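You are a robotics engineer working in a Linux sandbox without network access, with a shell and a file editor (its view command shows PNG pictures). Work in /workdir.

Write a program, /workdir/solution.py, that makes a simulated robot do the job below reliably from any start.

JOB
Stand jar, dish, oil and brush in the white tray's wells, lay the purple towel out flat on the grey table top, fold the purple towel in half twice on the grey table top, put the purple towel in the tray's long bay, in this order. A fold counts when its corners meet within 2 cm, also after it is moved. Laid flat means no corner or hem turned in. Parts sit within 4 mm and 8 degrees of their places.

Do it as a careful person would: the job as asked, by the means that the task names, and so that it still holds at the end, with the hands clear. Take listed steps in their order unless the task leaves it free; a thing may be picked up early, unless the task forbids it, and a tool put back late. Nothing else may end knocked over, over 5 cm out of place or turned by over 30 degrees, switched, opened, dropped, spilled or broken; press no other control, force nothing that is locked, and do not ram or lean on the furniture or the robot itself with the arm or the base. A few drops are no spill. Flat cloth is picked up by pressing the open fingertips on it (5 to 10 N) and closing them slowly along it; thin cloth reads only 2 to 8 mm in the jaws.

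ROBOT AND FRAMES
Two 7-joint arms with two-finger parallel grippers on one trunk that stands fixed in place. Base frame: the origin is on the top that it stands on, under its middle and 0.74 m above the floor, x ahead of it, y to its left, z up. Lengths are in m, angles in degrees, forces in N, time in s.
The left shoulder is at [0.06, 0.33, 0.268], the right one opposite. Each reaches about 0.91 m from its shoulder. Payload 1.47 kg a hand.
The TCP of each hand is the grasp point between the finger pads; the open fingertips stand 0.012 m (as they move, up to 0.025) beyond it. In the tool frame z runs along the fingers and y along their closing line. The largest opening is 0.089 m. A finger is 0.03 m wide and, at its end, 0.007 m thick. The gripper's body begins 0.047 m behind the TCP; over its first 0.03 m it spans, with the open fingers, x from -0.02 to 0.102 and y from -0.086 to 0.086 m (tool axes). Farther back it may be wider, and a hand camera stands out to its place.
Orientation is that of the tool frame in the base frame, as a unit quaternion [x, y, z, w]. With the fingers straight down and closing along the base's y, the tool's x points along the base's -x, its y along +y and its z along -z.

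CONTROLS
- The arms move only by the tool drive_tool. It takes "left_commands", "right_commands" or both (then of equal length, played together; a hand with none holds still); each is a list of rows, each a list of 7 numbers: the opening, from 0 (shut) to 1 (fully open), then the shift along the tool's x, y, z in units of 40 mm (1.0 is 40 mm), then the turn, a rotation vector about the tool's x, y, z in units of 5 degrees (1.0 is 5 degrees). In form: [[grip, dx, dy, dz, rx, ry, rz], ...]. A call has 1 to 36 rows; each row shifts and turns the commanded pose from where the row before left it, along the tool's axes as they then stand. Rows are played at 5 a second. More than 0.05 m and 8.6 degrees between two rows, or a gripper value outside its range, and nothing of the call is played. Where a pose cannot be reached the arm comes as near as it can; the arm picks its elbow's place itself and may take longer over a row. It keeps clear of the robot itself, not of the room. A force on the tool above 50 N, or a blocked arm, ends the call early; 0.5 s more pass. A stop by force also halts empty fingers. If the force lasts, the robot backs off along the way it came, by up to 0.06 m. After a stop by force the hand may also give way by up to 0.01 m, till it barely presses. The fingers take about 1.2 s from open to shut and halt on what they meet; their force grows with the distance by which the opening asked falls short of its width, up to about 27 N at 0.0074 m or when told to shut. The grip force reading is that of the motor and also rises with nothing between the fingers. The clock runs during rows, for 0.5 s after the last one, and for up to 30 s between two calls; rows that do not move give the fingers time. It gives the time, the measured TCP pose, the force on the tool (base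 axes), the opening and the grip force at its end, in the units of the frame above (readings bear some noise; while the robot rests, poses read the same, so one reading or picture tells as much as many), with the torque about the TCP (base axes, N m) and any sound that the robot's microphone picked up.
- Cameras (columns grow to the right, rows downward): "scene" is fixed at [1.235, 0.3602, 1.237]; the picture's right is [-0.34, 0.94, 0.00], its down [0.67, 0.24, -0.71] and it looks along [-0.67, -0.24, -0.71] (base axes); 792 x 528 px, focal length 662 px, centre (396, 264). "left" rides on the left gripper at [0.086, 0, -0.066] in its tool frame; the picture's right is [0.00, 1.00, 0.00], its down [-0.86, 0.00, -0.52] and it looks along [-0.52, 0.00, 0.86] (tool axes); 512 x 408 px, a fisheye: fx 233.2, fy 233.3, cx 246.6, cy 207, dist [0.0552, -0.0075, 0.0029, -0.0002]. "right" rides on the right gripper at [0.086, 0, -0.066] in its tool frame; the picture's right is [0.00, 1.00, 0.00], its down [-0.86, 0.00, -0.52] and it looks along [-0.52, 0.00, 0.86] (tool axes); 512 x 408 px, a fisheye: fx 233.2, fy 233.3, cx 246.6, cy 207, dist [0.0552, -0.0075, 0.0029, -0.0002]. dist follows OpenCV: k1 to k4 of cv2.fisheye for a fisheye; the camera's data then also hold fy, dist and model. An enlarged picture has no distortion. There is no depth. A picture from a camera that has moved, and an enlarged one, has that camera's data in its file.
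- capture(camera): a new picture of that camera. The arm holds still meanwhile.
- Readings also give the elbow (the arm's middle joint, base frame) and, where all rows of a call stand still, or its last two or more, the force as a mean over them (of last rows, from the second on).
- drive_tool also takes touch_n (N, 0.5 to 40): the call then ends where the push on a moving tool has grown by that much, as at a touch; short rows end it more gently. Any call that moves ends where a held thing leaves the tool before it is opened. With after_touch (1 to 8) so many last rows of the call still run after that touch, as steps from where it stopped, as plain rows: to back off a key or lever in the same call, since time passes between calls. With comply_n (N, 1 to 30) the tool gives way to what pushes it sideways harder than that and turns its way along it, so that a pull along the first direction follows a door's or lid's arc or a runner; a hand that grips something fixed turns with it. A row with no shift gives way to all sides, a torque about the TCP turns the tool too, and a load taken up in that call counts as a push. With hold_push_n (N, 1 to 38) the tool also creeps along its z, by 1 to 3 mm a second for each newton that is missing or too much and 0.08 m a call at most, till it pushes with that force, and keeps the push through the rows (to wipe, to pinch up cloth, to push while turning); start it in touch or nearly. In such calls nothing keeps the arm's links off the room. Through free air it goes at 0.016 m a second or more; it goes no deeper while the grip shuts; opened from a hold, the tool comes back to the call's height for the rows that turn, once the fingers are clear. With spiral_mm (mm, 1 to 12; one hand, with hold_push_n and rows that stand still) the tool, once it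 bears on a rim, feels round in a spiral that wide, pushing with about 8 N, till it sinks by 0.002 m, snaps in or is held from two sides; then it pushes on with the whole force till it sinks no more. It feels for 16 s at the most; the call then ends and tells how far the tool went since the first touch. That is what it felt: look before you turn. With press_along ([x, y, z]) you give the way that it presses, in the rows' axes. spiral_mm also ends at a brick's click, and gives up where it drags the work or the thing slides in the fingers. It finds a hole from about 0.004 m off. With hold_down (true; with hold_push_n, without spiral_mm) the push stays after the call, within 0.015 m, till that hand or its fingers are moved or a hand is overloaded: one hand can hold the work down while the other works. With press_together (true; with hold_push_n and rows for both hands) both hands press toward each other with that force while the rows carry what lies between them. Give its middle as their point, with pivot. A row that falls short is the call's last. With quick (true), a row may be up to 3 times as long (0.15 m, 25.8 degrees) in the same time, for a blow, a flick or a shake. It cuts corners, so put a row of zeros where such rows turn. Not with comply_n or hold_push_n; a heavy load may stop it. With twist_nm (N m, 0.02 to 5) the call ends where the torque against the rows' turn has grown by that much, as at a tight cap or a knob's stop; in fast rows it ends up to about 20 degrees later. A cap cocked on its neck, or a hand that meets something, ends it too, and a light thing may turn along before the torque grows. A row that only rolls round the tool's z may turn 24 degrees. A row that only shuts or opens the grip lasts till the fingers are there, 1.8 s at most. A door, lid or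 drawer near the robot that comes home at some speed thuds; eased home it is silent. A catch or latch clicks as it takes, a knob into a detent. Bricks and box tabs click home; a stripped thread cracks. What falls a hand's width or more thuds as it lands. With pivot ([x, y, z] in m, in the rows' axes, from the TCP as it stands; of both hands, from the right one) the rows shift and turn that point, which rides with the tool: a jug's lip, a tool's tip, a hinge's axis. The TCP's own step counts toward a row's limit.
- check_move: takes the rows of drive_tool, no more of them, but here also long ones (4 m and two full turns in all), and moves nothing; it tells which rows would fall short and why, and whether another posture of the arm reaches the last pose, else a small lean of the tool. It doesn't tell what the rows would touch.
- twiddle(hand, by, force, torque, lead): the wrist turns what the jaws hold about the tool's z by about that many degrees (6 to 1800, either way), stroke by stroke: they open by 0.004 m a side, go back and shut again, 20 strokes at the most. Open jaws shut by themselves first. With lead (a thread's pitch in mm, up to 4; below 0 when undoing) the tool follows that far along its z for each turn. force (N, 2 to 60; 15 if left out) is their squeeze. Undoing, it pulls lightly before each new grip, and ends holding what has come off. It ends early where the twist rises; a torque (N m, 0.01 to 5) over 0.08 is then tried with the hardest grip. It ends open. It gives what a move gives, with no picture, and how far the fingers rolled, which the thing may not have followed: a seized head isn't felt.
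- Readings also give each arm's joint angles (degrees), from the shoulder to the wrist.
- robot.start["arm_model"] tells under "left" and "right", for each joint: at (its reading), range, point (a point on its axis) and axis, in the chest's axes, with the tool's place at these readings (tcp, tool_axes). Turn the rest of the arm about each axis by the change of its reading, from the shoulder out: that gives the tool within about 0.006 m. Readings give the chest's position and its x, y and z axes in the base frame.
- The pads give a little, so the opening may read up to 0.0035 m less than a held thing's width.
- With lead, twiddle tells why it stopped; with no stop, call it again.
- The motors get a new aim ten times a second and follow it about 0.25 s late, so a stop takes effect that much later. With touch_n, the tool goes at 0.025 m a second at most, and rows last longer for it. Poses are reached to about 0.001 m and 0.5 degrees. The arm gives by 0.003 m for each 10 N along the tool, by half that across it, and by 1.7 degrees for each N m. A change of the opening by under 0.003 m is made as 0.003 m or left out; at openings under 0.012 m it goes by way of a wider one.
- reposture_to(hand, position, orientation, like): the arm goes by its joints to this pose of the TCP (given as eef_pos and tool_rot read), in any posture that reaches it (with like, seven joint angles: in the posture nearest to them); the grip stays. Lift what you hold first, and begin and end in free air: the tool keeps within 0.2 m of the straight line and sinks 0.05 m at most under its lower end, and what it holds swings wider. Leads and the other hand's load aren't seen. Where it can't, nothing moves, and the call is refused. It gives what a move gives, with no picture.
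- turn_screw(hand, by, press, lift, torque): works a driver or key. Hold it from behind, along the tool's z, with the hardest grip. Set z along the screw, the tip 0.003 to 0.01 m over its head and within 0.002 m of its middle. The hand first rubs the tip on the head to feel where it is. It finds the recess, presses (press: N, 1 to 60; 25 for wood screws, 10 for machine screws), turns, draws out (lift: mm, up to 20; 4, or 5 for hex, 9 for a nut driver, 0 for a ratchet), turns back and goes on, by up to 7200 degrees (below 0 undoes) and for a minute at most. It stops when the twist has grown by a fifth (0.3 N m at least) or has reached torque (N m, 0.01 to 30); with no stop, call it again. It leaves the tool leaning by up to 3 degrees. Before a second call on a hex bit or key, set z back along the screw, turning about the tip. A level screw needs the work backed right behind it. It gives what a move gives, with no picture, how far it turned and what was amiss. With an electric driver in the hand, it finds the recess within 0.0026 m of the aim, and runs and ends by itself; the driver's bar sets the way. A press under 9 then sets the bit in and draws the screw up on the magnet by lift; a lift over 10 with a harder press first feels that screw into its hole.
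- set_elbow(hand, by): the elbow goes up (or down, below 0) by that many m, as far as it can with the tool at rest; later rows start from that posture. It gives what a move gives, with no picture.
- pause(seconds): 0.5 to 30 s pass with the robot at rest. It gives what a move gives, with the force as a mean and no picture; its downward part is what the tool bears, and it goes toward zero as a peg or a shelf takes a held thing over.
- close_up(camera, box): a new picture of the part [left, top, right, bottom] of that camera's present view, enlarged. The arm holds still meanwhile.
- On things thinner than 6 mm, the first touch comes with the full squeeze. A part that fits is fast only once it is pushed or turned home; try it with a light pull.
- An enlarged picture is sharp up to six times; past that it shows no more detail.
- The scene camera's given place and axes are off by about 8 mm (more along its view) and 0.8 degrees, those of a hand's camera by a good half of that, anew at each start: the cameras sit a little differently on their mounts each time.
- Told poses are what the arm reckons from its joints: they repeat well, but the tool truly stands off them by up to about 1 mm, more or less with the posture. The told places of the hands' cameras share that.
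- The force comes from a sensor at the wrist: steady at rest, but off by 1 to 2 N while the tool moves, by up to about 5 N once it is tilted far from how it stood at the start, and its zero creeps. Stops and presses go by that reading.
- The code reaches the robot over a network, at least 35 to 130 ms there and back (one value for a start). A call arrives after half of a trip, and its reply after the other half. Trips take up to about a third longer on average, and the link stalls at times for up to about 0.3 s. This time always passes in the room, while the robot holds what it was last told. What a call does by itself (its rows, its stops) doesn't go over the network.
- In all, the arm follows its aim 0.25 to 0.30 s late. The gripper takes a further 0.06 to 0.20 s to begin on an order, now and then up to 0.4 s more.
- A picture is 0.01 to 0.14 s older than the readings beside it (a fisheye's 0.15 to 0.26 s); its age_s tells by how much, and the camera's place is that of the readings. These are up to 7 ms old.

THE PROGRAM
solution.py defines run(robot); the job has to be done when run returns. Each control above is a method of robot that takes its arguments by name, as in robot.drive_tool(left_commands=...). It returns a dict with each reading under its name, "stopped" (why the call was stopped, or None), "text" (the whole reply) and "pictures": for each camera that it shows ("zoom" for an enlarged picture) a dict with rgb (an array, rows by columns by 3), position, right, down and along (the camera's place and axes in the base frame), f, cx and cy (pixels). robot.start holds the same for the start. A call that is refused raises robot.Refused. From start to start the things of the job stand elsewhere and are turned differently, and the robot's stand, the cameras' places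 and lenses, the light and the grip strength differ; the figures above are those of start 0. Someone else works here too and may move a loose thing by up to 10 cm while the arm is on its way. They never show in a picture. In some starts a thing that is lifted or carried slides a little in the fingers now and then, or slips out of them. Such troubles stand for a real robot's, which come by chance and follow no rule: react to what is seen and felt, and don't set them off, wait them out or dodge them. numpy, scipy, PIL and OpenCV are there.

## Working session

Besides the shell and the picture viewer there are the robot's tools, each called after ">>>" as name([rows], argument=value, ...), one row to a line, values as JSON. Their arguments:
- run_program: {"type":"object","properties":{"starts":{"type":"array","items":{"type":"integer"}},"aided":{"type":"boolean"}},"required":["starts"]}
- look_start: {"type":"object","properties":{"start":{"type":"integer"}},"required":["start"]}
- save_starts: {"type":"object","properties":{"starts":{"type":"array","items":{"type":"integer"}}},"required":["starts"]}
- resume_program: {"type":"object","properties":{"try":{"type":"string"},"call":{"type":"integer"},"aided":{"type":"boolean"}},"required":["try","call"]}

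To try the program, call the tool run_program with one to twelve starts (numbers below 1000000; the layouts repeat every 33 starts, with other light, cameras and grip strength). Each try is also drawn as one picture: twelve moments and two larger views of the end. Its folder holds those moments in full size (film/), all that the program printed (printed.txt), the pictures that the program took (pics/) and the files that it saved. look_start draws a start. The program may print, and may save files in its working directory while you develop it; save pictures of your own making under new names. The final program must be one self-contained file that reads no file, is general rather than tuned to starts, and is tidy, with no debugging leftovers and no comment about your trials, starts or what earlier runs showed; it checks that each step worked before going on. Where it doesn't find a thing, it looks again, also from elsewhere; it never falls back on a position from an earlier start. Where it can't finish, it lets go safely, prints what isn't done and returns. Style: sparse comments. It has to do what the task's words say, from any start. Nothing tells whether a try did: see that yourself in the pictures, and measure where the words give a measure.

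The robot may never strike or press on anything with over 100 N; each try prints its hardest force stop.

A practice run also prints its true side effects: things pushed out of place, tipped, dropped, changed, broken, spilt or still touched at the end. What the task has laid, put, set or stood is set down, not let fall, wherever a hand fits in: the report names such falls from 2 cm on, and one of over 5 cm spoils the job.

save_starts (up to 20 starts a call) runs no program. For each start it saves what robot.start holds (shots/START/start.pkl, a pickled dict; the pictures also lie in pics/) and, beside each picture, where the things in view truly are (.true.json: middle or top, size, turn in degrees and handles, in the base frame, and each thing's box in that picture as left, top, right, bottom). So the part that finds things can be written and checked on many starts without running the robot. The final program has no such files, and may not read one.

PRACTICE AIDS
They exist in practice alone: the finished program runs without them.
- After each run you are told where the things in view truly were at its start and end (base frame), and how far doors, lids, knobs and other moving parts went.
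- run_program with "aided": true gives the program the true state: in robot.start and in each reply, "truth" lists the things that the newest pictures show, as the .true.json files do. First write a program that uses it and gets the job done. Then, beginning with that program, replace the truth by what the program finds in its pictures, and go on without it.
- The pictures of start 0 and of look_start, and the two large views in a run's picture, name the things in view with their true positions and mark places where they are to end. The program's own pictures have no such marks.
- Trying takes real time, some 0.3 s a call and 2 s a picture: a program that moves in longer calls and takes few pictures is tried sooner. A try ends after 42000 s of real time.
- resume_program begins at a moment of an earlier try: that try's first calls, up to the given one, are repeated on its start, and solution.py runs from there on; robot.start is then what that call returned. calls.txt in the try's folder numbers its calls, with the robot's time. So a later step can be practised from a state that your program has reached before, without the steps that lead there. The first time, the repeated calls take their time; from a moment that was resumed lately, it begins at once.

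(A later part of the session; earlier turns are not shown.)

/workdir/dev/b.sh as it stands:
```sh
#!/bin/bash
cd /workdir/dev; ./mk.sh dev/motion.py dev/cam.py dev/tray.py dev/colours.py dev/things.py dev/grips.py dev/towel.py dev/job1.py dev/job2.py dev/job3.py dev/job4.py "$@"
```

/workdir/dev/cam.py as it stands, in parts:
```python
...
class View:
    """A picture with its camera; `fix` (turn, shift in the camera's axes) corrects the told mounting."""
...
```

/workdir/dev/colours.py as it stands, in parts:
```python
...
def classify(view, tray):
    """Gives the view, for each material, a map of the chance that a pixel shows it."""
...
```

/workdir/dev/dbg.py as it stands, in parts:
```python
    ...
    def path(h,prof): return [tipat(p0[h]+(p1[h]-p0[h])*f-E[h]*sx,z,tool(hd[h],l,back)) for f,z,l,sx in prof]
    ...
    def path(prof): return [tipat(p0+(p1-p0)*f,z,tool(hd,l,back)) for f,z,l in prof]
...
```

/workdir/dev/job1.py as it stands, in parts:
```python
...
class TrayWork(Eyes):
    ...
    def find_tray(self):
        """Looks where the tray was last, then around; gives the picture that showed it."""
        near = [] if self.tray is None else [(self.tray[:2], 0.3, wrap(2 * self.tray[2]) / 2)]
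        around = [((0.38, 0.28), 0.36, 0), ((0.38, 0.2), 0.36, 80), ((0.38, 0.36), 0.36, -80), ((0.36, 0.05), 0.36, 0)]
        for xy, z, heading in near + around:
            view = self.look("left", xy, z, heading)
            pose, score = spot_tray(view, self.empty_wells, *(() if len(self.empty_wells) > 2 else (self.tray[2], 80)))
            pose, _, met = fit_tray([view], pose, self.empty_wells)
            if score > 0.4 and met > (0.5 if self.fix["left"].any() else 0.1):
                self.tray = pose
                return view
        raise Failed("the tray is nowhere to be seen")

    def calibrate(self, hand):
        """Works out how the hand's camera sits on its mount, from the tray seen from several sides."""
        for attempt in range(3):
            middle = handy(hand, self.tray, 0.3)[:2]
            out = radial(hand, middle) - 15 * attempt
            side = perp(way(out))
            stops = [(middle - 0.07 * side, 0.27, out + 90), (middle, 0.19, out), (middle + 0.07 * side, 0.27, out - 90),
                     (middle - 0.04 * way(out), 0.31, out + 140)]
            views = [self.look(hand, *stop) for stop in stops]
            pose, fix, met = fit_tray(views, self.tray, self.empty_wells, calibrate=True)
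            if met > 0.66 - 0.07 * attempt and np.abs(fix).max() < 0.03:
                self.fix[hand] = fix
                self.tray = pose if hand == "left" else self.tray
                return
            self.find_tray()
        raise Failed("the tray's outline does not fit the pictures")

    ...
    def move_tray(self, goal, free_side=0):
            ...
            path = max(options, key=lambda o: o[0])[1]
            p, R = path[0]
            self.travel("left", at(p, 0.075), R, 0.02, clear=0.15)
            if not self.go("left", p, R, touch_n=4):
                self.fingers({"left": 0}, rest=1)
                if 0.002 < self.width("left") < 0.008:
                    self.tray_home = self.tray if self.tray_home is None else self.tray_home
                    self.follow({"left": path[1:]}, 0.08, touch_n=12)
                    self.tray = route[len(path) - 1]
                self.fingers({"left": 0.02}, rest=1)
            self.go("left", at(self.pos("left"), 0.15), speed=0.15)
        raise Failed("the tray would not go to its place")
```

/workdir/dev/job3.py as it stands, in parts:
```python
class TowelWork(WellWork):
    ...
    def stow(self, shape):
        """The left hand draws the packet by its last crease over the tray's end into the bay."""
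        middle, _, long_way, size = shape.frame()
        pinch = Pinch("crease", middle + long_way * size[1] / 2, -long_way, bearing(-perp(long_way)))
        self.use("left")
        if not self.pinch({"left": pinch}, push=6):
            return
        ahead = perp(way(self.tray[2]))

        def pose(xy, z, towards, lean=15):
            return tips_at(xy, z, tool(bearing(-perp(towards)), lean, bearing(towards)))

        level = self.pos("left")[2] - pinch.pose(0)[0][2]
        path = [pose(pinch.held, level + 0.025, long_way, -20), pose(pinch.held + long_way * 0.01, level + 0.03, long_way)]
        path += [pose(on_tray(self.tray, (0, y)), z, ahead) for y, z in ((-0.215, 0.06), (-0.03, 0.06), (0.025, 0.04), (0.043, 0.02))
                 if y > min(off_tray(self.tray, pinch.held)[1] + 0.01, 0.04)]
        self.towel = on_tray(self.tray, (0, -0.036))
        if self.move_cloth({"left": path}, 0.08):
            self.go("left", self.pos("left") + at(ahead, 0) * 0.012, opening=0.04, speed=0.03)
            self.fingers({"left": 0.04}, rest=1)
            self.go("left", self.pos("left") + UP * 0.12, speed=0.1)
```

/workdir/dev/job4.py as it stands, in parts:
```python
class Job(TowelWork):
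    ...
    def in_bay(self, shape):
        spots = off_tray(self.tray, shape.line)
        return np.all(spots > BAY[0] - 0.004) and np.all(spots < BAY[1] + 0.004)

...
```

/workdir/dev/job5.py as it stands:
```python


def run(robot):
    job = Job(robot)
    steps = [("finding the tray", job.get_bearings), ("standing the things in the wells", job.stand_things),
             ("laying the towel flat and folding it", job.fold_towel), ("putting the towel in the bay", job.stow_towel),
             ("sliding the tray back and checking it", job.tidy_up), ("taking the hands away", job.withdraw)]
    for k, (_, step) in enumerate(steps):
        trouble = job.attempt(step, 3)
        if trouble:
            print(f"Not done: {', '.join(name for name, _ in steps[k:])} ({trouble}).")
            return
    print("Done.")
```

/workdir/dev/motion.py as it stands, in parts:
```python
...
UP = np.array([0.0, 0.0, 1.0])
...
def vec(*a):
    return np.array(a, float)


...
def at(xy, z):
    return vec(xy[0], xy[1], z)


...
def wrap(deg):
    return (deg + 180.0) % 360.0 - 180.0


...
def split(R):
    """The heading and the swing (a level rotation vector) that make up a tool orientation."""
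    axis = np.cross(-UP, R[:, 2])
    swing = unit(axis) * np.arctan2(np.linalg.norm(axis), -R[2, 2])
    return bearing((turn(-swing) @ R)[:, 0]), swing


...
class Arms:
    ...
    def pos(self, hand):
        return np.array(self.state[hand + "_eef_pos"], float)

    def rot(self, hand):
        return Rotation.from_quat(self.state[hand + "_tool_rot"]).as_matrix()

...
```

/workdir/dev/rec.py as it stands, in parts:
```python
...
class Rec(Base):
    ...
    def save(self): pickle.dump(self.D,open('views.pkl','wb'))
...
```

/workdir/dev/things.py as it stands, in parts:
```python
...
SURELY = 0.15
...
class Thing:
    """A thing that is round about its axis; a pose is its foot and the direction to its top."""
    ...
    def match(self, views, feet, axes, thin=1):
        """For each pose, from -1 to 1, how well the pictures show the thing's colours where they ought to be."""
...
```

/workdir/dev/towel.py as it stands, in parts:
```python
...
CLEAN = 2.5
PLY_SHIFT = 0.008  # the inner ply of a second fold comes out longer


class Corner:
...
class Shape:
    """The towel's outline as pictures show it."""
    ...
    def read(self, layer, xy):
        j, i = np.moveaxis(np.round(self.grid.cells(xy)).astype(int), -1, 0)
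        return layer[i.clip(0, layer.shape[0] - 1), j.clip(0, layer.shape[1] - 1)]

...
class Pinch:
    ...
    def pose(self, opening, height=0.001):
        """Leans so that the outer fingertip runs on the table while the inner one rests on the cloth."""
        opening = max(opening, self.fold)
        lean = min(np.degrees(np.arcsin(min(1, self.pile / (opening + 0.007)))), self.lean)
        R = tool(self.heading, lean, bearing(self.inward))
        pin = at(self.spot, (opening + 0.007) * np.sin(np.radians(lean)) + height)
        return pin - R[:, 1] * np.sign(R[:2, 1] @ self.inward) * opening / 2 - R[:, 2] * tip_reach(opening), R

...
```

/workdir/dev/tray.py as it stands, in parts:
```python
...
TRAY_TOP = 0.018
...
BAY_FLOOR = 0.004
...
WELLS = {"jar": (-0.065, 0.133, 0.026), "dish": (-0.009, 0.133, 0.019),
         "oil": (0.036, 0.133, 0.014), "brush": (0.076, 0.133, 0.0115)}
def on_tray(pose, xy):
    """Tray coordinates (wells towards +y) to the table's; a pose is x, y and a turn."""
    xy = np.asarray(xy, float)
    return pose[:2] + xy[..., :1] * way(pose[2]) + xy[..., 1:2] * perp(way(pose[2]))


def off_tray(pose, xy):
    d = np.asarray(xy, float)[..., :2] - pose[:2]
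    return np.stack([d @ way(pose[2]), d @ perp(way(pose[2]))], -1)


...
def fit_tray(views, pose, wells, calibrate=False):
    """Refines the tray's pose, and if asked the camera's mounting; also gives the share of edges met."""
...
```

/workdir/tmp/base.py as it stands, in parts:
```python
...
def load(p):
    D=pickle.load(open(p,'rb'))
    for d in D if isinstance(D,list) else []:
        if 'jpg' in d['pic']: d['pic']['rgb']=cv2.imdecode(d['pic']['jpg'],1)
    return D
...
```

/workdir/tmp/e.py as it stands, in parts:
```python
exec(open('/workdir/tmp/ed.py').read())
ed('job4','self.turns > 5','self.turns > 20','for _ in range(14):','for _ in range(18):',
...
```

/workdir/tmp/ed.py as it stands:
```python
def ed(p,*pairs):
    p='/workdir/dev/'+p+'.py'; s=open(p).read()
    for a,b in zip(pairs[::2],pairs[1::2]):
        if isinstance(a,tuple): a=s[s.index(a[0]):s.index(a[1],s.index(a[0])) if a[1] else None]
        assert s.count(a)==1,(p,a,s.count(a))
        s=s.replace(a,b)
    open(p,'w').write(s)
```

View /workdir/tmp/a2001.png

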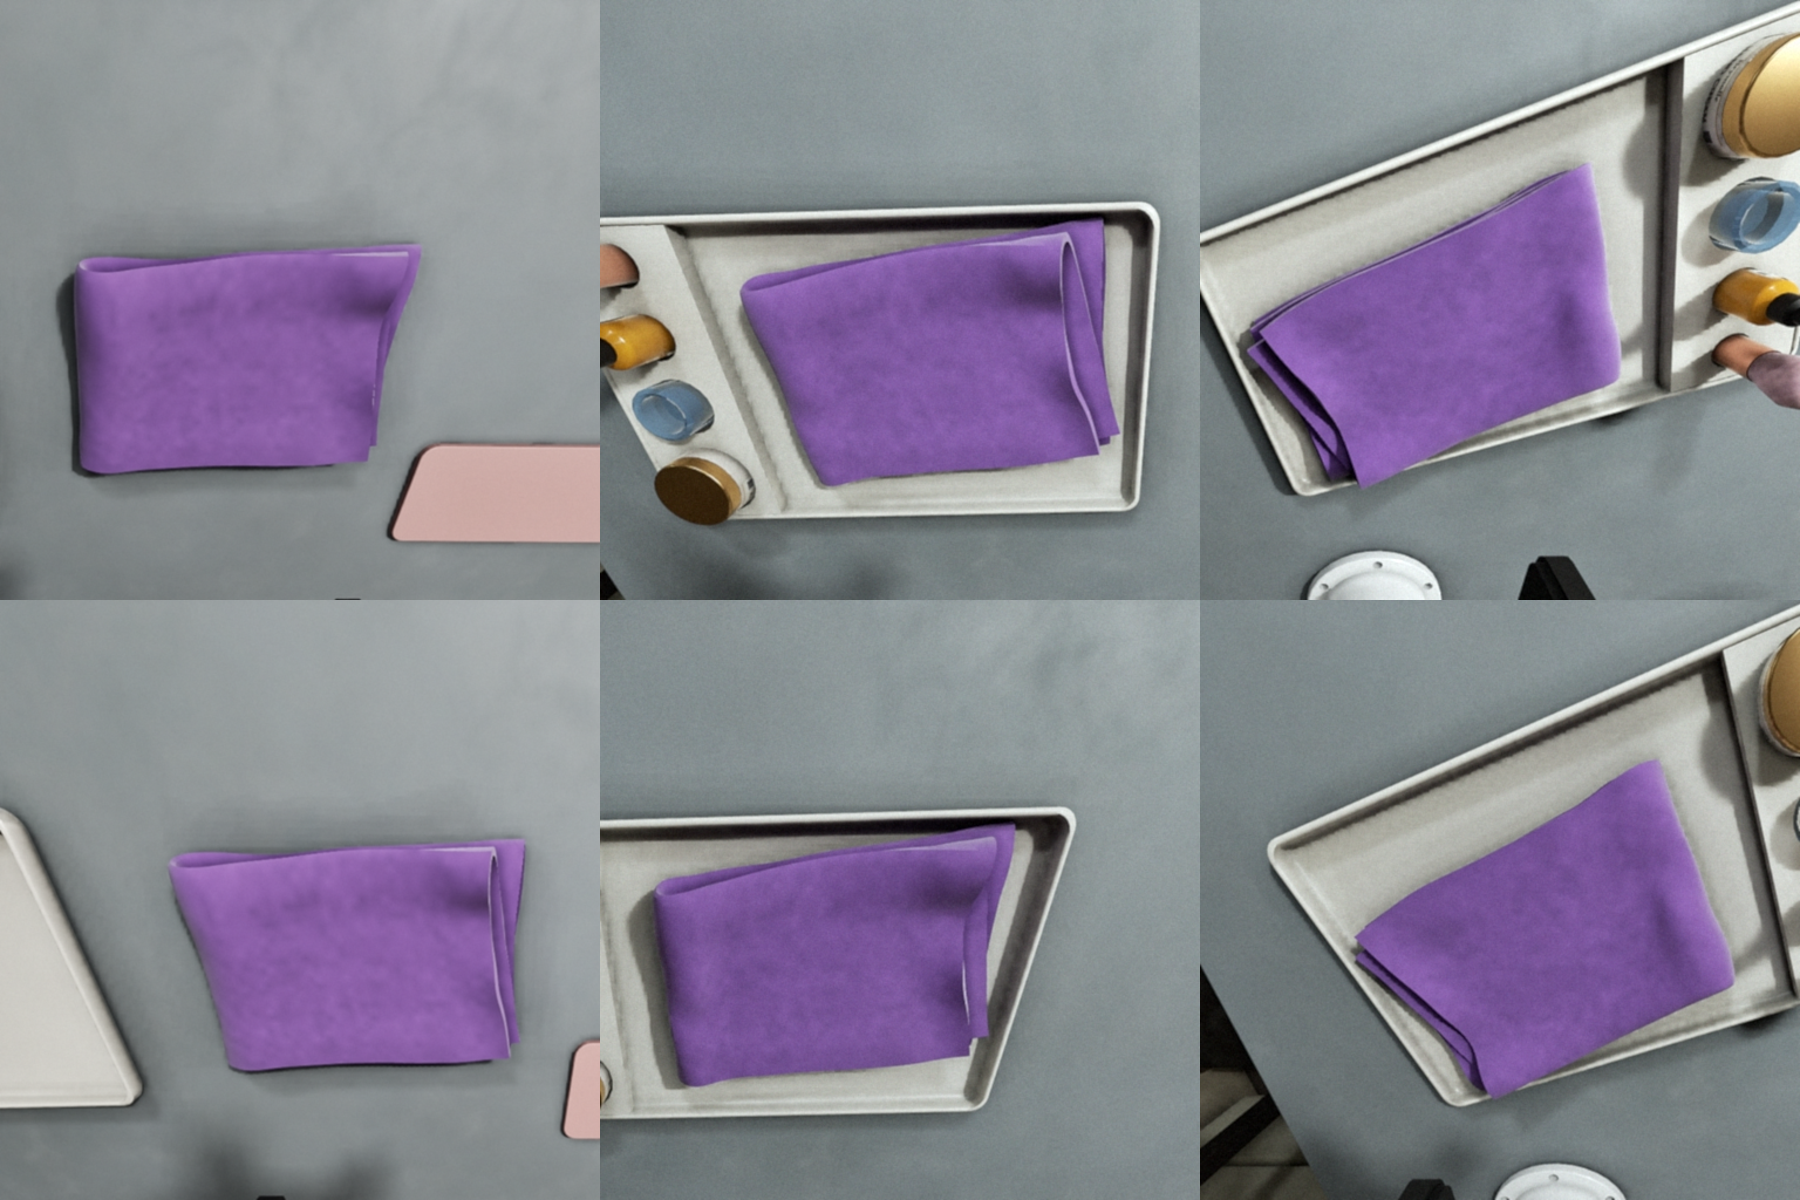

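```bash
cd /workdir && ls runs/078_start2001 runs/077_start0 | head -40; cat dev/base.py dev/rec.py dev/e32.py dev/v.py dev/v6.py; cat tmp/s.py tmp/t.sh; nproc; df -h /workdir | tail -1
```

```text
runs/077_start0:
calls.txt
film
film.png
log.txt
pics
printed.txt
solution.py
views.pkl

runs/078_start2001:
calls.txt
film
film.png
pics
printed.txt
solution.py
Base=Job
import pickle, traceback, time
T0=time.time()
np.set_printoptions(precision=4, suppress=True, linewidth=250)
LOG=open('log.txt','w')
def log(*a): print(*a,file=LOG,flush=True)
TN={'jar':'hand cream jar','dish':'dappen dish','oil':'cuticle oil bottle','brush':'dust brush'}
def mm(x): return np.round(np.asarray(x)*1000).astype(int).tolist()
class Rec(Base):
    D=[]; tag=''; T={}; n=0; limit=1e9; ang=0
    def force(self,h): return np.array(self.state[h+'_wrist_force'])
    def now(self): return '[%d %.0fs %.0fm]'%(self.n,self.state['time'],(time.time()-T0)/60)
    def call(self,name,**a):
        if self.state['time']>self.limit: raise RuntimeError('time limit')
        try: o=super().call(name,**a)
        except self.robot.Refused as e:
            log('!! refused',self.now(),name,e); raise
        finally: Rec.n+=1
        if (o.get('stopped') and 'changed by as much' not in o['stopped']) or 'leant' in o['text'] or 'short' in o['text']: log('!!',self.now(),name,(o.get('stopped') or '')[:110],[l for l in o['text'].split('\n') if 'leant' in l or 'short' in l])
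        if name=='drive_tool' and a.get('touch_n')==3.5: log(' taut',bool(o['stopped']),'%.3f'%np.linalg.norm(self.pos('left')-self.pos('right')),np.round(self.force('left'),1),np.round(self.force('right'),1))
        if name in('capture','close_up'):
            for t in o.get('truth') or []: self.T[t['name']]=t
            pic=dict(list(o['pictures'].values())[0]); pic['jpg']=cv2.imencode('.jpg',pic.pop('rgb'),[1,96,cv2.IMWRITE_JPEG_SAMPLING_FACTOR,0x111111])[1]
            self.D.append(dict(tag=self.tag,n=self.n,cam=a['camera'],pic=pic,truth=o.get('truth'),state={k:v for k,v in self.state.items() if k not in('truth','text','arm_model')},fix=self.fix.get(a['camera']),tray=self.tray))
        return o
    def tagged(self,tag,f,*a,**k):
        old,self.tag=self.tag,tag
        try: return f(*a,**k)
        finally: self.tag=old
    def err(self,th):
        t=self.T.get(TN[th.name])
        return '%s e%s tilt %.0f/%s'%(th.name,mm(th.middle-t['centre']),np.degrees(np.arccos(th.axis[2])),t['tilt']) if t and th.foot is not None else th.name+' %s'%(th.foot is not None and mm(th.middle))
    def calibrate(self,h):
        super().calibrate(h); log('calibrated',self.now(),h,repr(self.fix[h]))
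    def move_tray(self,goal,*a,**k):
        r=self.tagged('tray',super().move_tray,goal,*a,**k); log('tray',self.now(),self.tray,'from',r); return r
    def survey(self,hand,xy):
        self.tagged('items',super().survey,hand,xy)
        log('survey',self.now(),xy[:2],*['| '+self.err(t)+' %.2f'%t.match(t.views,t.foot[None],t.axis[None])[0] for t in self.loose() if t.views])
    def still_there(self,hand,th):
        ok=self.tagged('hover',super().still_there,hand,th)
        log(' hover',ok,self.err(th),bool(th.views) and '%.2f'%th.match(th.views[-1:],th.foot[None],th.axis[None])[0]); return ok
    def shut_on(self,g):
        ok=super().shut_on(g); hd=split(g.R)[0]
        if g.score or not ok: log(' shut',self.now(),g.hand,g.thing.name,ok,'w %.1f'%(self.width(g.hand)*1000),'sc %.0f hd %.0f lean %.0f pitch %.0f'%(g.score,hd,np.degrees(np.arcsin(g.R[:2,2]@way(hd))),np.degrees(np.arctan2(g.axis[0],-g.axis[2]))),'dz %.1f'%((self.pos(g.hand)-g.p)[2]*1000))
        return ok
    def carry(self,g,p,R,*a):
        ok=super().carry(g,p,R,*a)
        if g.score or not ok: log(' carried',ok,mm(p),'hd %.0f'%split(R)[0],'miss',mm(self.pos(g.hand)-p),'j',np.round(self.state[g.hand+'_joint angles']))
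        return ok
    def check_wells(self):
        self.tagged('wells',super().check_wells); log('wells',self.now(),self.tray,'empty',self.empty_wells,*['| '+self.err(t) for n,t in self.room.things.items() if n not in self.empty_wells][-1:])
    def put_back(self,g): log('!! put back'); super().put_back(g)
    def tt(self):
        t=self.T.get('purple towel')
        if not t: return ''
        C=np.array(t['own_corners']); return 'TRUE %s top %d open %.2f spread %.0f'%(mm(C),t['top_z']*1000,t['lies_open'],1000*np.linalg.norm(C[:,None,:2]-C[None,:,:2],axis=-1).max())
    def outline(self,*a,**k):
        s=self.tagged('towel',super().outline,*a,**k); self.D[-1]['z']=s.z
        if s.cover>0.03:
            T=self.T.get('purple towel'); C=np.array(T['own_corners']) if T else np.full((4,3),9.)
            def lab(c):
                e=np.linalg.norm(C[:,:2]-c.p,axis=1); k=e.argmin(); return '%s%.1f'%('[%d e%d]'%(k,e[k]*1000) if e[k]<0.015 else 'x',c.flaw)
            log('outline',self.now(),'' if s.whole else 'PART','cover %.2f'%s.cover,'size',mm(s.frame()[3]),'sides',mm(s.sides()),'dent',mm(s.dent()),*[lab(c) for c in s.corners()[:5]],'|',self.tt())
        return s
    def pinch(self,P,*a,**k):
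        ok=super().pinch(P,*a,**k); log(' pinch',self.now(),ok,*['%s %s hd %.0f w %.1f/%.0f dz %.0f'%(h,mm(p.edge),p.heading,self.width(h)*1000,self.state[h+'_gripper_force'],(self.pos(h)-p.pose(0)[0])[2]*1000) for h,p in P.items()]); return ok
    def move_cloth(self,P,s):
        ok=super().move_cloth(P,s); log(' moved cloth',self.now(),ok,*['%s w %.1f/%.0f miss %s'%(h,self.width(h)*1000,self.state[h+'_gripper_force'],mm(self.pos(h)-P[h][-1][0])) for h in P]); return ok
    def sharpen(self,h,c,sh):
        r=self.tagged('corner',super().sharpen,h,c,sh); T=self.T.get('purple towel')
        if T: log(' sharp',h,mm(r),'was',mm(c-r),'true',*[mm(q-at(r,0)) for q in np.array(T['own_corners']) if np.linalg.norm(q[:2]-r)<0.04])
        return r
    def lay(self,*a):
        r=super().lay(*a); log(' laid %.3f'%r); return r
    def scene(self,box=(130,230,470,490)): self.tagged('scene',self.call,'close_up',camera='scene',box=list(box))
    def gaps(self,tag):
        C=np.array(self.T['purple towel']['own_corners']); a=C[0]-C[3]; n=unit(np.array(self.T['purple towel']['centre'])[:2]-C[:,:2].mean(0))
        ang=self.tray[2] if tag[0] in 'SH' else self.ang; Q=turn(vec(0,0,-np.radians(ang))); C=C@Q.T
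        log(tag,self.now(),'z',mm(C[:,2]),'1-0',mm(C[1]-C[0]),'2-3',mm(C[2]-C[3]),*(['c0',mm(C[0]),'c3',mm(C[3])] if tag[0]=='O' else []),*(['0-3',mm(C[0]-C[3]),'SPREAD',mm(np.linalg.norm(C[:,None,:2]-C[None,:,:2],axis=-1).max())] if tag[0]!='O' else []))
    def mark(self,tag):
        self.tagged('mark',self.call,'close_up',camera='scene',box=[130,230,470,490]); self.gaps(tag)
    def save(self): pickle.dump(self.D,open('views.pkl','wb'))
_ta=tray_agrees
def tray_agrees(*a):
    r=_ta(*a); log(' agrees %.2f'%r); return r
class Dev(Rec):
    def attempt(self,step,tries):
        def logged():
            try: return step()
            except (Failed,self.robot.Refused) as e: log('!! failed',self.now(),step.__name__,e,'@',[f.name for f in traceback.extract_tb(e.__traceback__)][1:]); raise
        return super().attempt(step if step==self.withdraw else logged,tries)
    def fold_once(self,s): log('FLAT',self.now()); self.ang=bearing(s.frame()[1]); super().fold_once(s)
    def fold_again(self,s): self.gaps('ONCE'); super().fold_again(s)
    def stow(self,s): self.gaps('S0'); super().stow(s)
    def slide(self,s,d,a): log(' slide',mm(d),'%.0f'%a); super().slide(s,d,a)
    def square_up(self,*a): log(' square up'); super().square_up(*a)
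    def unravel(self,*a): log(' unravel'); super().unravel(*a)
    def check_towel(self):
        try: return super().check_towel()
        finally: self.gaps('STOWED' if abs(self.tray[2])<12 else 'HOME')
def run(robot):
    A=Dev(robot); A.limit=LIMIT
    try:
        for step in (A.get_bearings,A.stand_things,A.fold_towel,A.stow_towel,A.tidy_up,A.withdraw):
            if step==A.stand_things:
                vary(A,int(A.tray[0]*1e6))
                if not ITEMS: continue
            t=A.attempt(step,3 if ITEMS or step!=A.tidy_up else 1)
            if t: print('NOT DONE',t[:40]); break
    except Exception:
        log(traceback.format_exc()); print('EXC',traceback.format_exc()[-100:])
    finally: A.save()
ITEMS=True; LIMIT=2500
def vary(A,k): A.k=k
def _rep(A,tag):
    A.tagged('mark',A.call,'close_up',camera='scene',box=[200,200,620,480]); t=A.T['purple towel']
    C=np.array(t['own_corners'])
    if tag=='r0' or not hasattr(A,'order'): A.order=np.argsort(C[:,2])
    C=C[A.order]; D=C[:,None]-C[None]
    log('REP',tag,mm(C[0]),mm(C[1:]-C[0]),'xy',mm(np.linalg.norm(D[...,:2],axis=-1).max()),'3d',mm(np.linalg.norm(D,axis=-1).max()),'mid',mm(off_tray(A.tray,np.array(t['centre']))-(0,-0.036)))
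_rl=Dev.release
def release(A,hands,opening):
    _rl(A,hands,opening)
    if opening in (0.034,0.02): _rep(A,'r0' if opening==0.034 else 'r1')
Dev.release=release
_ft=Dev.fold_towel
def fold_towel(A):
    _ft(A); _rep(A,'r2')
    if ASKEW and A.k%2:
        g=np.random.default_rng(A.k); A.slide(A.see_towel(0.014),0.09*way(g.uniform(0,360)),g.choice([-1,1])*g.uniform(15,35)); _rep(A,'mv')
Dev.fold_towel=fold_towel
_wd=Dev.tidy_up
def tidy_up(A): _wd(A); _rep(A,'end')
Dev.tidy_up=tidy_up
ASKEW=True
ITEMS=False; LIMIT=2500
FORCE={}
def vary(A,k): A.k=k; FORCE[1+(k%3>0)]=1
_if=Shape.is_folded
def is_folded(s,t):
    r=_if(s,t)
    if r and FORCE.pop(t,0): log('FORCED',t); return False
    if r and t==2: log('NEAT',s.is_neat())
    return r
Shape.is_folded=is_folded
Dev.tidy_up=lambda A:None
import sys,glob,re
for d in sorted(glob.glob('/workdir/runs/%s*'%sys.argv[1])):
    o=d.split('start')[-1]+':'
    for l in open(d+'/log.txt').read().split('\n'):
        t=l.split(' ')[0]; n=(re.findall(r'\[(\d+) \d+s',l) or [''])[0]
        if 'left the tool' in l: o+=' LOST'+n
        elif 'it sank' in l or 'spiral' in l: o+=' SPIRAL'+n
        elif l.startswith(('!!','Refused')) or 'Error' in t or 'Failed' in t: o+=' |'+l[:130]
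        elif l.startswith((' laid',' unravel',' square',' slide')): o+=' '+l.split()[0]
        elif re.match(' (pinch|shut|hover).*False',l): o+=' no'+l.split()[0]+n
        elif ' 1-0 ' in l and t in('ONCE','S0','HOME'):
            g=[eval(x) for x in re.findall(r'\[[-0-9, ]+\]',l)]
            o+=' |%s'%t[:2]+''.join(' %d,%d'%tuple(x[:2]) for x in g[1:(3 if t=='ONCE' else 4)])+(' S'+l.split('SPREAD ')[-1] if 'SPREAD' in l else '')
    print(o)
python3 tmp/f1.py "$1_*" | cut -d' ' -f2,3,10-; python3 tmp/f2.py "$1_*" | sed 's/ ends [^|]*//; s/^0..//'; for r in runs/$1_*; do echo ${r#*start} $(grep -oE "^FORCED .|^NEAT .|^FLAT|^ONCE| unravel| slide| square| laid ....|^!! failed.*|cloth.*False|pinch.*False" $r/log.txt | sed -E 's/ \[.*\] False/-F/' | cut -c1-70); done
2
/dev/vda        252G  9.0G   73G  11% /
```

```bash
cd /workdir && python3 - <<'E'
from PIL import Image
import glob,json
import numpy as np
W=Image.new('RGB',(500*4,500*3))
for n in range(12):
    fs=sorted(glob.glob(f'/workdir/runs/078_start{2000+n}/pics/*_zoom.png'),key=lambda f:int(f.split('/')[-1].split('_')[0]))
    # first zoom picture with camera y>0.2 and much purple late in the run
    pick=None
    for f in fs[-16:]:
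        j=json.load(open(f[:-3]+'json'))
        a=np.asarray(Image.open(f)).astype(int)
        pur=((a[...,2]-a[...,1]>30)&(a[...,0]-a[...,1]>15)).mean()
        if j['position'][1]>0.2 and pur>0.1 and abs(j['right'][0])<0.5: pick=f;break
    print(n,pick)
    if pick: W.paste(Image.open(pick).resize((500,500)),(500*(n%4),500*(n//4)))
W.save('/workdir/tmp/a078.png')
E
```

```text
0 /workdir/runs/078_start2000/pics/622_zoom.png
1 /workdir/runs/078_start2001/pics/570_zoom.png
2 /workdir/runs/078_start2002/pics/603_zoom.png
3 /workdir/runs/078_start2003/pics/574_zoom.png
4 /workdir/runs/078_start2004/pics/631_zoom.png
5 /workdir/runs/078_start2005/pics/567_zoom.png
6 /workdir/runs/078_start2006/pics/622_zoom.png
7 /workdir/runs/078_start2007/pics/568_zoom.png
8 /workdir/runs/078_start2008/pics/576_zoom.png
9 /workdir/runs/078_start2009/pics/672_zoom.png
10 /workdir/runs/078_start2010/pics/561_zoom.png
11 /workdir/runs/078_start2011/pics/549_zoom.png
```

View /workdir/tmp/a078.png

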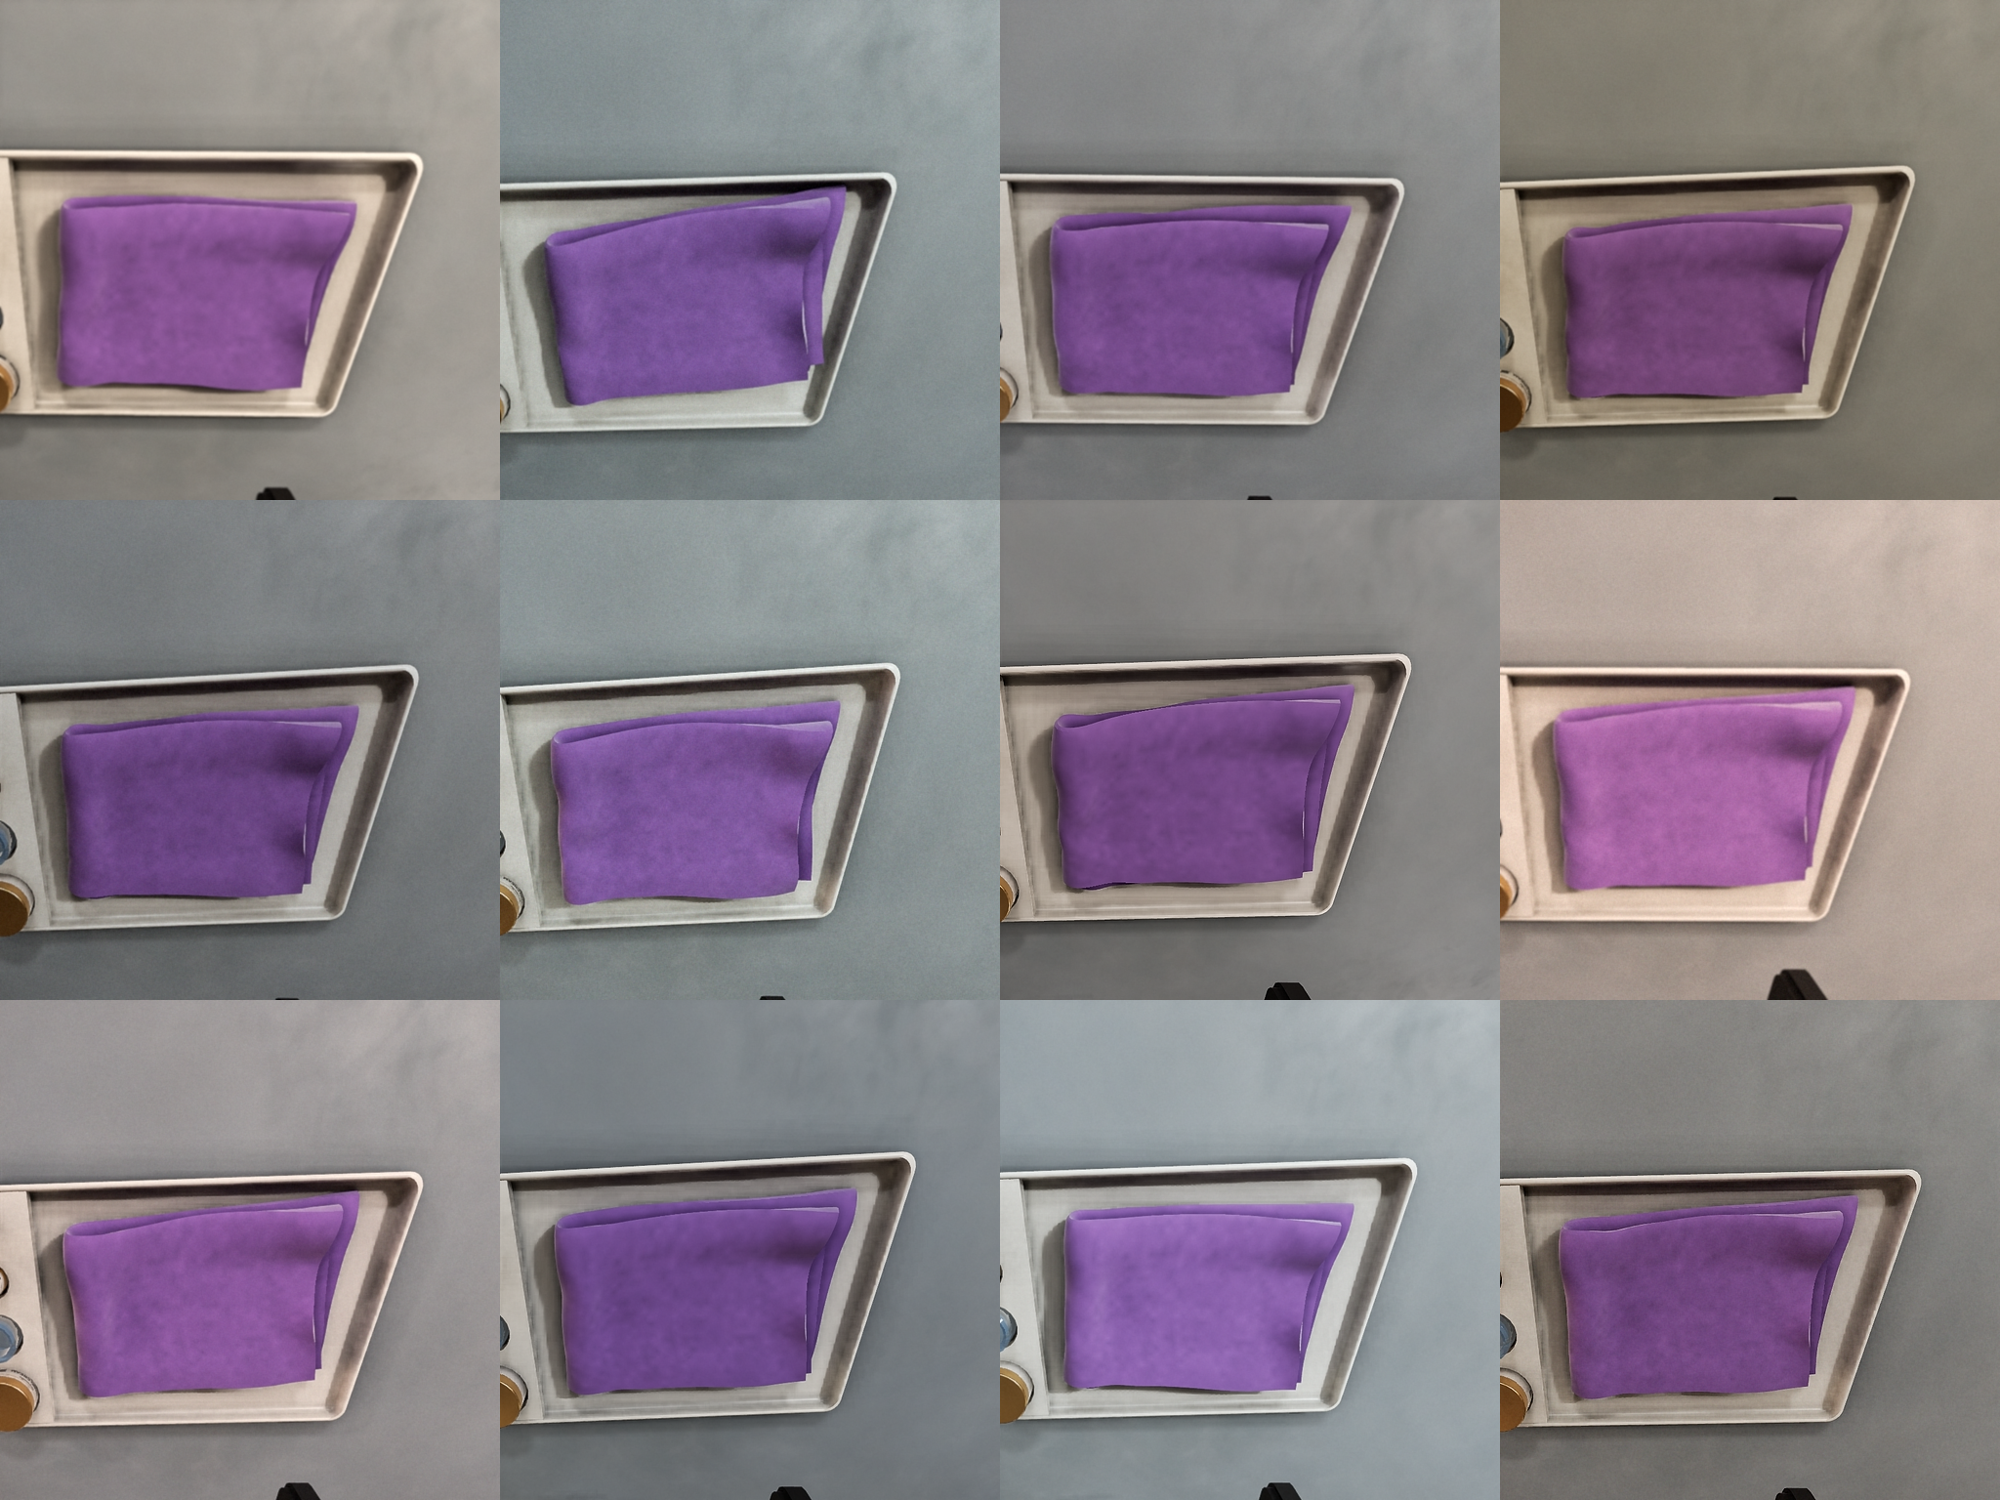

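```bash
cd /workdir && for r in runs/07[0-7]_*; do if grep -q "^REP end" $r/log.txt 2>/dev/null && ! grep -q "^REP mv" $r/log.txt; then echo "${r#runs/} $(grep '^REP r2' $r/log.txt | tail -1 | sed 's/ mid.*//' | cut -d']' -f2-) ||  $(grep '^REP end' $r/log.txt | sed 's/.*xy/xy/')"; fi; done; python3 tmp/s.py 076 | sed 's/:.*|S0/ S0/'; python3 tmp/s.py 075 | sed 's/:.*|S0/ S0/' | cut -c1-150
```

```text
070_start17  [[2, -6, 6], [1, -7, 13], [2, -5, 20]] xy 7 3d 21 ||  xy 9 3d 18 mid [2, 2]
070_start21  [[3, -7, 5], [-3, -5, 13], [-4, -2, 20]] xy 9 3d 20 ||  xy 14 3d 21 mid [7, -5]
070_start22  [[2, -6, 7], [6, -4, 16], [3, -1, 22]] xy 7 3d 22 ||  xy 10 3d 21 mid [7, 3]
070_start23  [[-1, -6, 6], [-5, -6, 11], [10, 7, 25]] xy 20 3d 28 ||  xy 20 3d 29 mid [0, -2]
070_start6  [[6, -7, 3], [-5, -6, 9], [8, 0, 22]] xy 14 3d 23 ||  xy 18 3d 23 mid [7, 1]
0:
1:
12:
14:
16:
27:
4:
9:
10:
19: |!! [230 431s 7m] drive_tool  ['right hand out of reach, approached as far as the arm can: row 1 (row 1: the arm would meet the oth
29:
3: noshut98 LOST133
31: noshut137 noshut227 |!! [279 498s 9m] drive_tool  ['right hand out of reach, approached as far as the arm can: row 1 (row 1: the arm would meet th
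4: LOST144 LOST390 nohover
5:
8: nohover LOST563
```

```bash
cd /workdir && cat > solution.py <<'E'
def run(robot):
    print(robot.start.get("stopped"))
    print(robot.start["text"][:900])
E
```

```text
(no output)
```

>>> resume_program(try="078_start2004", call=584)

```text
start 2004: the program ran to its end; ended at 1046 s after 0 calls; force stops 0; side effects: client tray is still touched; picture: runs/079_start2004/film.png
truly, at the start (base frame, m): manicure tray middle [0.437, 0.32, 0.009], turned -153.0 degrees; hand cream jar middle [0.212, -0.28, 0.024], turned -122.0 degrees; dappen dish middle [0.282, -0.425, 0.021], turned -115.0 degrees; cuticle oil bottle middle [0.173, -0.387, 0.013], turned 91.0 degrees; dust brush middle [0.179, -0.439, 0.012], turned -102.0 degrees; purple towel middle [0.444, -0.346, 0.022], its own corners [[0.348, -0.293, 0.027], [0.559, -0.282, 0.004], [0.471, -0.456, 0.003], [0.422, -0.273, 0.007]], 27% lying open; grey table top top [0.225, -0.05, 0.0], turned 90.0 degrees; tray's long bay top [0.42, 0.352, 0.004], turned -153.0 degrees
truly, at the end (base frame, m): manicure tray middle [0.374, 0.283, 0.009], turned 2.0 degrees; hand cream jar middle [0.303, 0.414, 0.023], turned -115.0 degrees; dappen dish middle [0.359, 0.416, 0.019], turned -122.0 degrees; cuticle oil bottle middle [0.404, 0.419, 0.042], turned 43.0 degrees; dust brush middle [0.444, 0.422, 0.042], turned 134.0 degrees; purple towel middle [0.379, 0.252, 0.016], its own corners [[0.316, 0.155, 0.027], [0.322, 0.146, 0.021], [0.319, 0.147, 0.013], [0.318, 0.149, 0.007]], 27% lying open; grey table top top [0.225, -0.05, 0.0], turned 90.0 degrees; tray's long bay top [0.375, 0.247, 0.004], turned 2.0 degrees; care board middle [0.265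, -0.37, 0.003], turned 90.0 degrees
stopped in row 4 (left hand): the force on the tool changed by as much as was asked; the commanded pose now lies on the row's line, as far along as the tool got
time: 1045.6
left_eef_pos: [0.4706, 0.3179, 0.0309]
left_tool_rot: [0.692, 0.722, 0.001, 0.0]
left_wrist_force: [0.6, 1.6, -0.3]
left_ft_torque: [-0.1, -0.11, -0.11]
left_grip_width: 0.0041
left_gripper_force: 21.4
left_joint angles: [1.0, 11.1, 0.6, 141.4, -0.4, 27.4, 94.5]
left_elbow: [0.1681, 0.3269, 0.5459]
right_eef_pos: [0.2699, -0.6196, 0.3]
right_tool_rot: [0.891, -0.454, -0.001, 0.0]
right_wrist_force: [-0.5, 0.1, 0.2]
right_ft_torque: [-0.01, -0.06, -0.01]
right_grip_width: 0.0888
right_gripper_force: 0.0
right_joint angles: [-52.2, -23.5, -1.5, 128.0, -0.7, 75.7, 0.6]
right_elbow: [0.0169, -0.2771, 0.5579]
left joints allow a turn about the tool's z of: [310.0, -90.0]
chest position: [0.0002, 0.0001, 0.2682]
chest axes: [[1.0, 0.0, 0.0], [0.0, 1.0, 0.0], [0.0, 0.0, 1.0]]
stopped in row 4 (left hand): the force on the tool changed by as much as was asked; the commanded pose now
```

```bash
cd /workdir && cp dev/final_v2.py solution.py; cat tmp/ed.py; ls runs/*/views.pkl | wc -l; sed -n 1,60p dev/grips.py
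```

```text
def ed(p,*pairs):
    p='/workdir/dev/'+p+'.py'; s=open(p).read()
    for a,b in zip(pairs[::2],pairs[1::2]):
        if isinstance(a,tuple): a=s[s.index(a[0]):s.index(a[1],s.index(a[0])) if a[1] else None]
        assert s.count(a)==1,(p,a,s.count(a))
        s=s.replace(a,b)
    open(p,'w').write(s)
212


# ---------------------------------------------------------------- grips

def box_points(low, high, step):
    axes = [np.linspace(a, b, int(np.ceil((b - a) / step)) + 1) for a, b in zip(low, high)]
    points = np.stack(np.meshgrid(*axes), -1).reshape(-1, 3)
    return points[(np.isclose(points, low) | np.isclose(points, high)).any(1)]


HAND_BODY = np.vstack([box_points(*b) for b in (
    ((-0.02, -0.053, -0.08), (0.032, 0.053, -0.047), 0.014), ((-0.038, -0.053, -0.16), (0.039, 0.053, -0.08), 0.027),
    ((-0.058, -0.018, -0.12), (-0.038, 0.018, -0.085), 0.02), ((0.077, -0.014, -0.102), (0.114, 0.014, -0.068), 0.015),
    ((-0.04, -0.04, -0.3), (0.04, 0.04, -0.16), 0.04))])
NUDGE = 0.03


def finger_points(width):
    half, tip = width / 2, tip_reach(width)
    knuckle = vec(0, 0.053 + 0.42 * width, -0.04 - 0.33 * width)
    link = np.linspace(vec(0, half + 0.013, tip - 0.045), knuckle, 5)
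    one = np.vstack([box_points((-0.016, half, tip - 0.012), (0.016, half + 0.007, tip), 0.008),
                     box_points((-0.016, half, tip - 0.045), (0.016, half + 0.013, tip - 0.012), 0.013)]
                    + [link + vec(x, 0, 0) for x in (-0.018, 0, 0.018)])
    return np.vstack([one, one * vec(1, -1, 1)])


class Room:
    """What a hand has to keep clear of."""

    grid = Grid(TABLE[0], TABLE[1], 0.004)

    def __init__(self):
        self.board = np.zeros(self.grid.shape, bool)
        self.cloth = np.zeros(self.grid.shape, bool)
        self.things = {name: Thing(name) for name in WELLS}

    def learn(self, views):
        for mask, material, z in ((self.board, "board", BOARD_TOP), (self.cloth, "towel", 0.015)):
            points = self.grid.points(z)
            seen = [v.sees(points, 2) & ~v.behind_hand(points) for v in views]
            votes = sum(v.sample(points, v.chance[material]) * s for v, s in zip(views, seen))
            mask[sum(seen) > 0] = (votes > 0.45 * sum(seen))[sum(seen) > 0]
            mask[:] = ndimage.binary_opening(mask, iterations=2)
        self.board[:] = filled_hull(self.board)

    def survey(self, tray):
        """Prepares the heights of what lies flat, and the distances from the towel's edge."""
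        spots = off_tray(tray, self.grid.points(0))
        self.floor = BOARD_TOP * ndimage.binary_dilation(self.board)
        self.floor[over_tray(tray, self.grid.points(0), 0.004)] = TRAY_TOP
        self.floor[((spots > BAY[0] + 0.004) & (spots < BAY[1] - 0.004)).all(-1)] = BAY_FLOOR
        self.off_cloth = self.grid.cell * (ndimage.distance_transform_edt(~self.cloth) if self.cloth.any() else 99)
        self.off_cloth = self.off_cloth - self.grid.cell * ndimage.distance_transform_edt(self.cloth)

    def read(self, layer, points):
        j, i = np.moveaxis(np.round(self.grid.cells(points)).astype(int), -1, 0)
        return layer[i.clip(0, layer.shape[0] - 1), j.clip(0, layer.shape[1] - 1)]

    def above_floor(self, points):
```

```bash
cd /workdir && python3 - <<'E'
exec(open('/workdir/tmp/ed.py').read())
ed('job1',
'''            pose, _, met = fit_tray([view], pose, self.empty_wells)
            if score > 0.4''',
'''            pose, _, met = fit_tray([view], self.right_way_round(view, pose), self.empty_wells)
            if score > 0.4''',
'''(self.tray[2], 80)))''','''(self.tray[2], 90)))''',
'''    def calibrate(self, hand):
''','''    def right_way_round(self, view, pose):
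        """The outline is the same from both ends; what stands in the wells tells them apart."""
        seated = [Thing(name) for name in WELLS if name not in self.empty_wells]
        opposite = at(pose, wrap(pose[2] + 180))
        fits = [sum(t.match([view], at(on_tray(q, WELLS[t.name][:2]), BAY_FLOOR)[None], UP[None])[0] for t in seated)
                for q in (pose, opposite)]
        return opposite if fits[1] > fits[0] + SURELY * len(seated) else pose

    def calibrate(self, hand):
''',
'''                    self.tray = route[len(path) - 1]
''','''                    off = [np.linalg.norm(q - self.pos("left")) + np.linalg.norm(S - self.rot("left")) / 10 for q, S in path]
                    self.tray = route[int(np.argmin(off))]
''')
ed('job4','''        spots = off_tray(self.tray, shape.line)
        return''','''        spots = off_tray(self.tray, Shape(shape.views, TRAY_TOP + 0.012).line)  # the height of cloth that lay on the rim
        return''')
ed('job3','''        path += [pose(on_tray(self.tray, (0, y)), z, ahead) for y, z in ((-0.215, 0.06), (-0.03, 0.06), (0.025, 0.04), (0.043, 0.02))
''','''        path += [pose(on_tray(self.tray, (-TAIL_DRIFT, y)), z, ahead)
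                 for y, z in ((-0.215, 0.06), (-0.03, 0.06), (0.025, 0.04), (0.043, 0.02))
''')
ed('towel','''comes out longer
''','''comes out longer
TAIL_DRIFT = 0.004  # a dragged packet trails towards its creased side
''')
E
dev/b.sh dev/job5.py; cat dev/mk.sh; cp solution.py tmp/sol3.py
cat > tmp/rw.py <<'E'
import sys,glob,pickle,numpy as np,cv2
sys.path.insert(0,'/workdir/tmp')
from sol3 import *
TN={'jar':'hand cream jar','dish':'dappen dish','oil':'cuticle oil bottle','brush':'dust brush'}
out=[]
T={n:Thing(n) for n in WELLS}
for f in sorted(glob.glob('/workdir/runs/0[67]*/views.pkl'))[-70:]:
    try: D=pickle.load(open(f,'rb'))
    except Exception as e: continue
    res=[]
    for d in D:
        if d['tag']!='tray' or not d['truth']: continue
        tr={t['name']:t for t in d['truth']}
        if 'manicure tray' not in tr: continue
        t=tr['manicure tray']; pose=vec(*t['centre'][:2],t.get('turn',t.get('yaw')))
        seated=[n for n in WELLS if TN[n] in tr and np.linalg.norm(on_tray(pose,WELLS[n][:2])-tr[TN[n]]['centre'][:2])<0.006]
        if not seated: continue
        pic=dict(d['pic']); pic['rgb']=cv2.imdecode(pic['jpg'],1)
        s=d['state']
        v=classify(View(pic,d['fix'],(Rotation.from_quat(s['left_tool_rot']).as_matrix(),s['left_grip_width'])),pose)
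        fits=[sum(T[n].match([v],at(on_tray(q,WELLS[n][:2]),BAY_FLOOR)[None],UP[None])[0] for n in seated)/len(seated) for q in (pose,pose+(0,0,180))]
        res.append((len(seated),*fits))
    out+=res
out=np.array(out); print(len(out),np.bincount(out[:,0].astype(int))); print(np.percentile(out[:,1],[0,5,50,100]),np.percentile(out[:,2],[0,50,95,100]),np.percentile(out[:,1]-out[:,2],[0,5,50]))
E
python3 tmp/rw.py
```

```text
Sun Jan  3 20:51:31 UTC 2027
#!/bin/bash
cd /workdir; cat "$@" > solution.py; python3 -c "import ast;ast.parse(open('solution.py').read())"; date
251 [  0   1   0  19 231]
[0.10518629 0.15709589 0.24387621 0.57684654] [-0.79734509 -0.61487546 -0.56464484 -0.28424018] [0.71659906 0.77527475 0.87772021]
```

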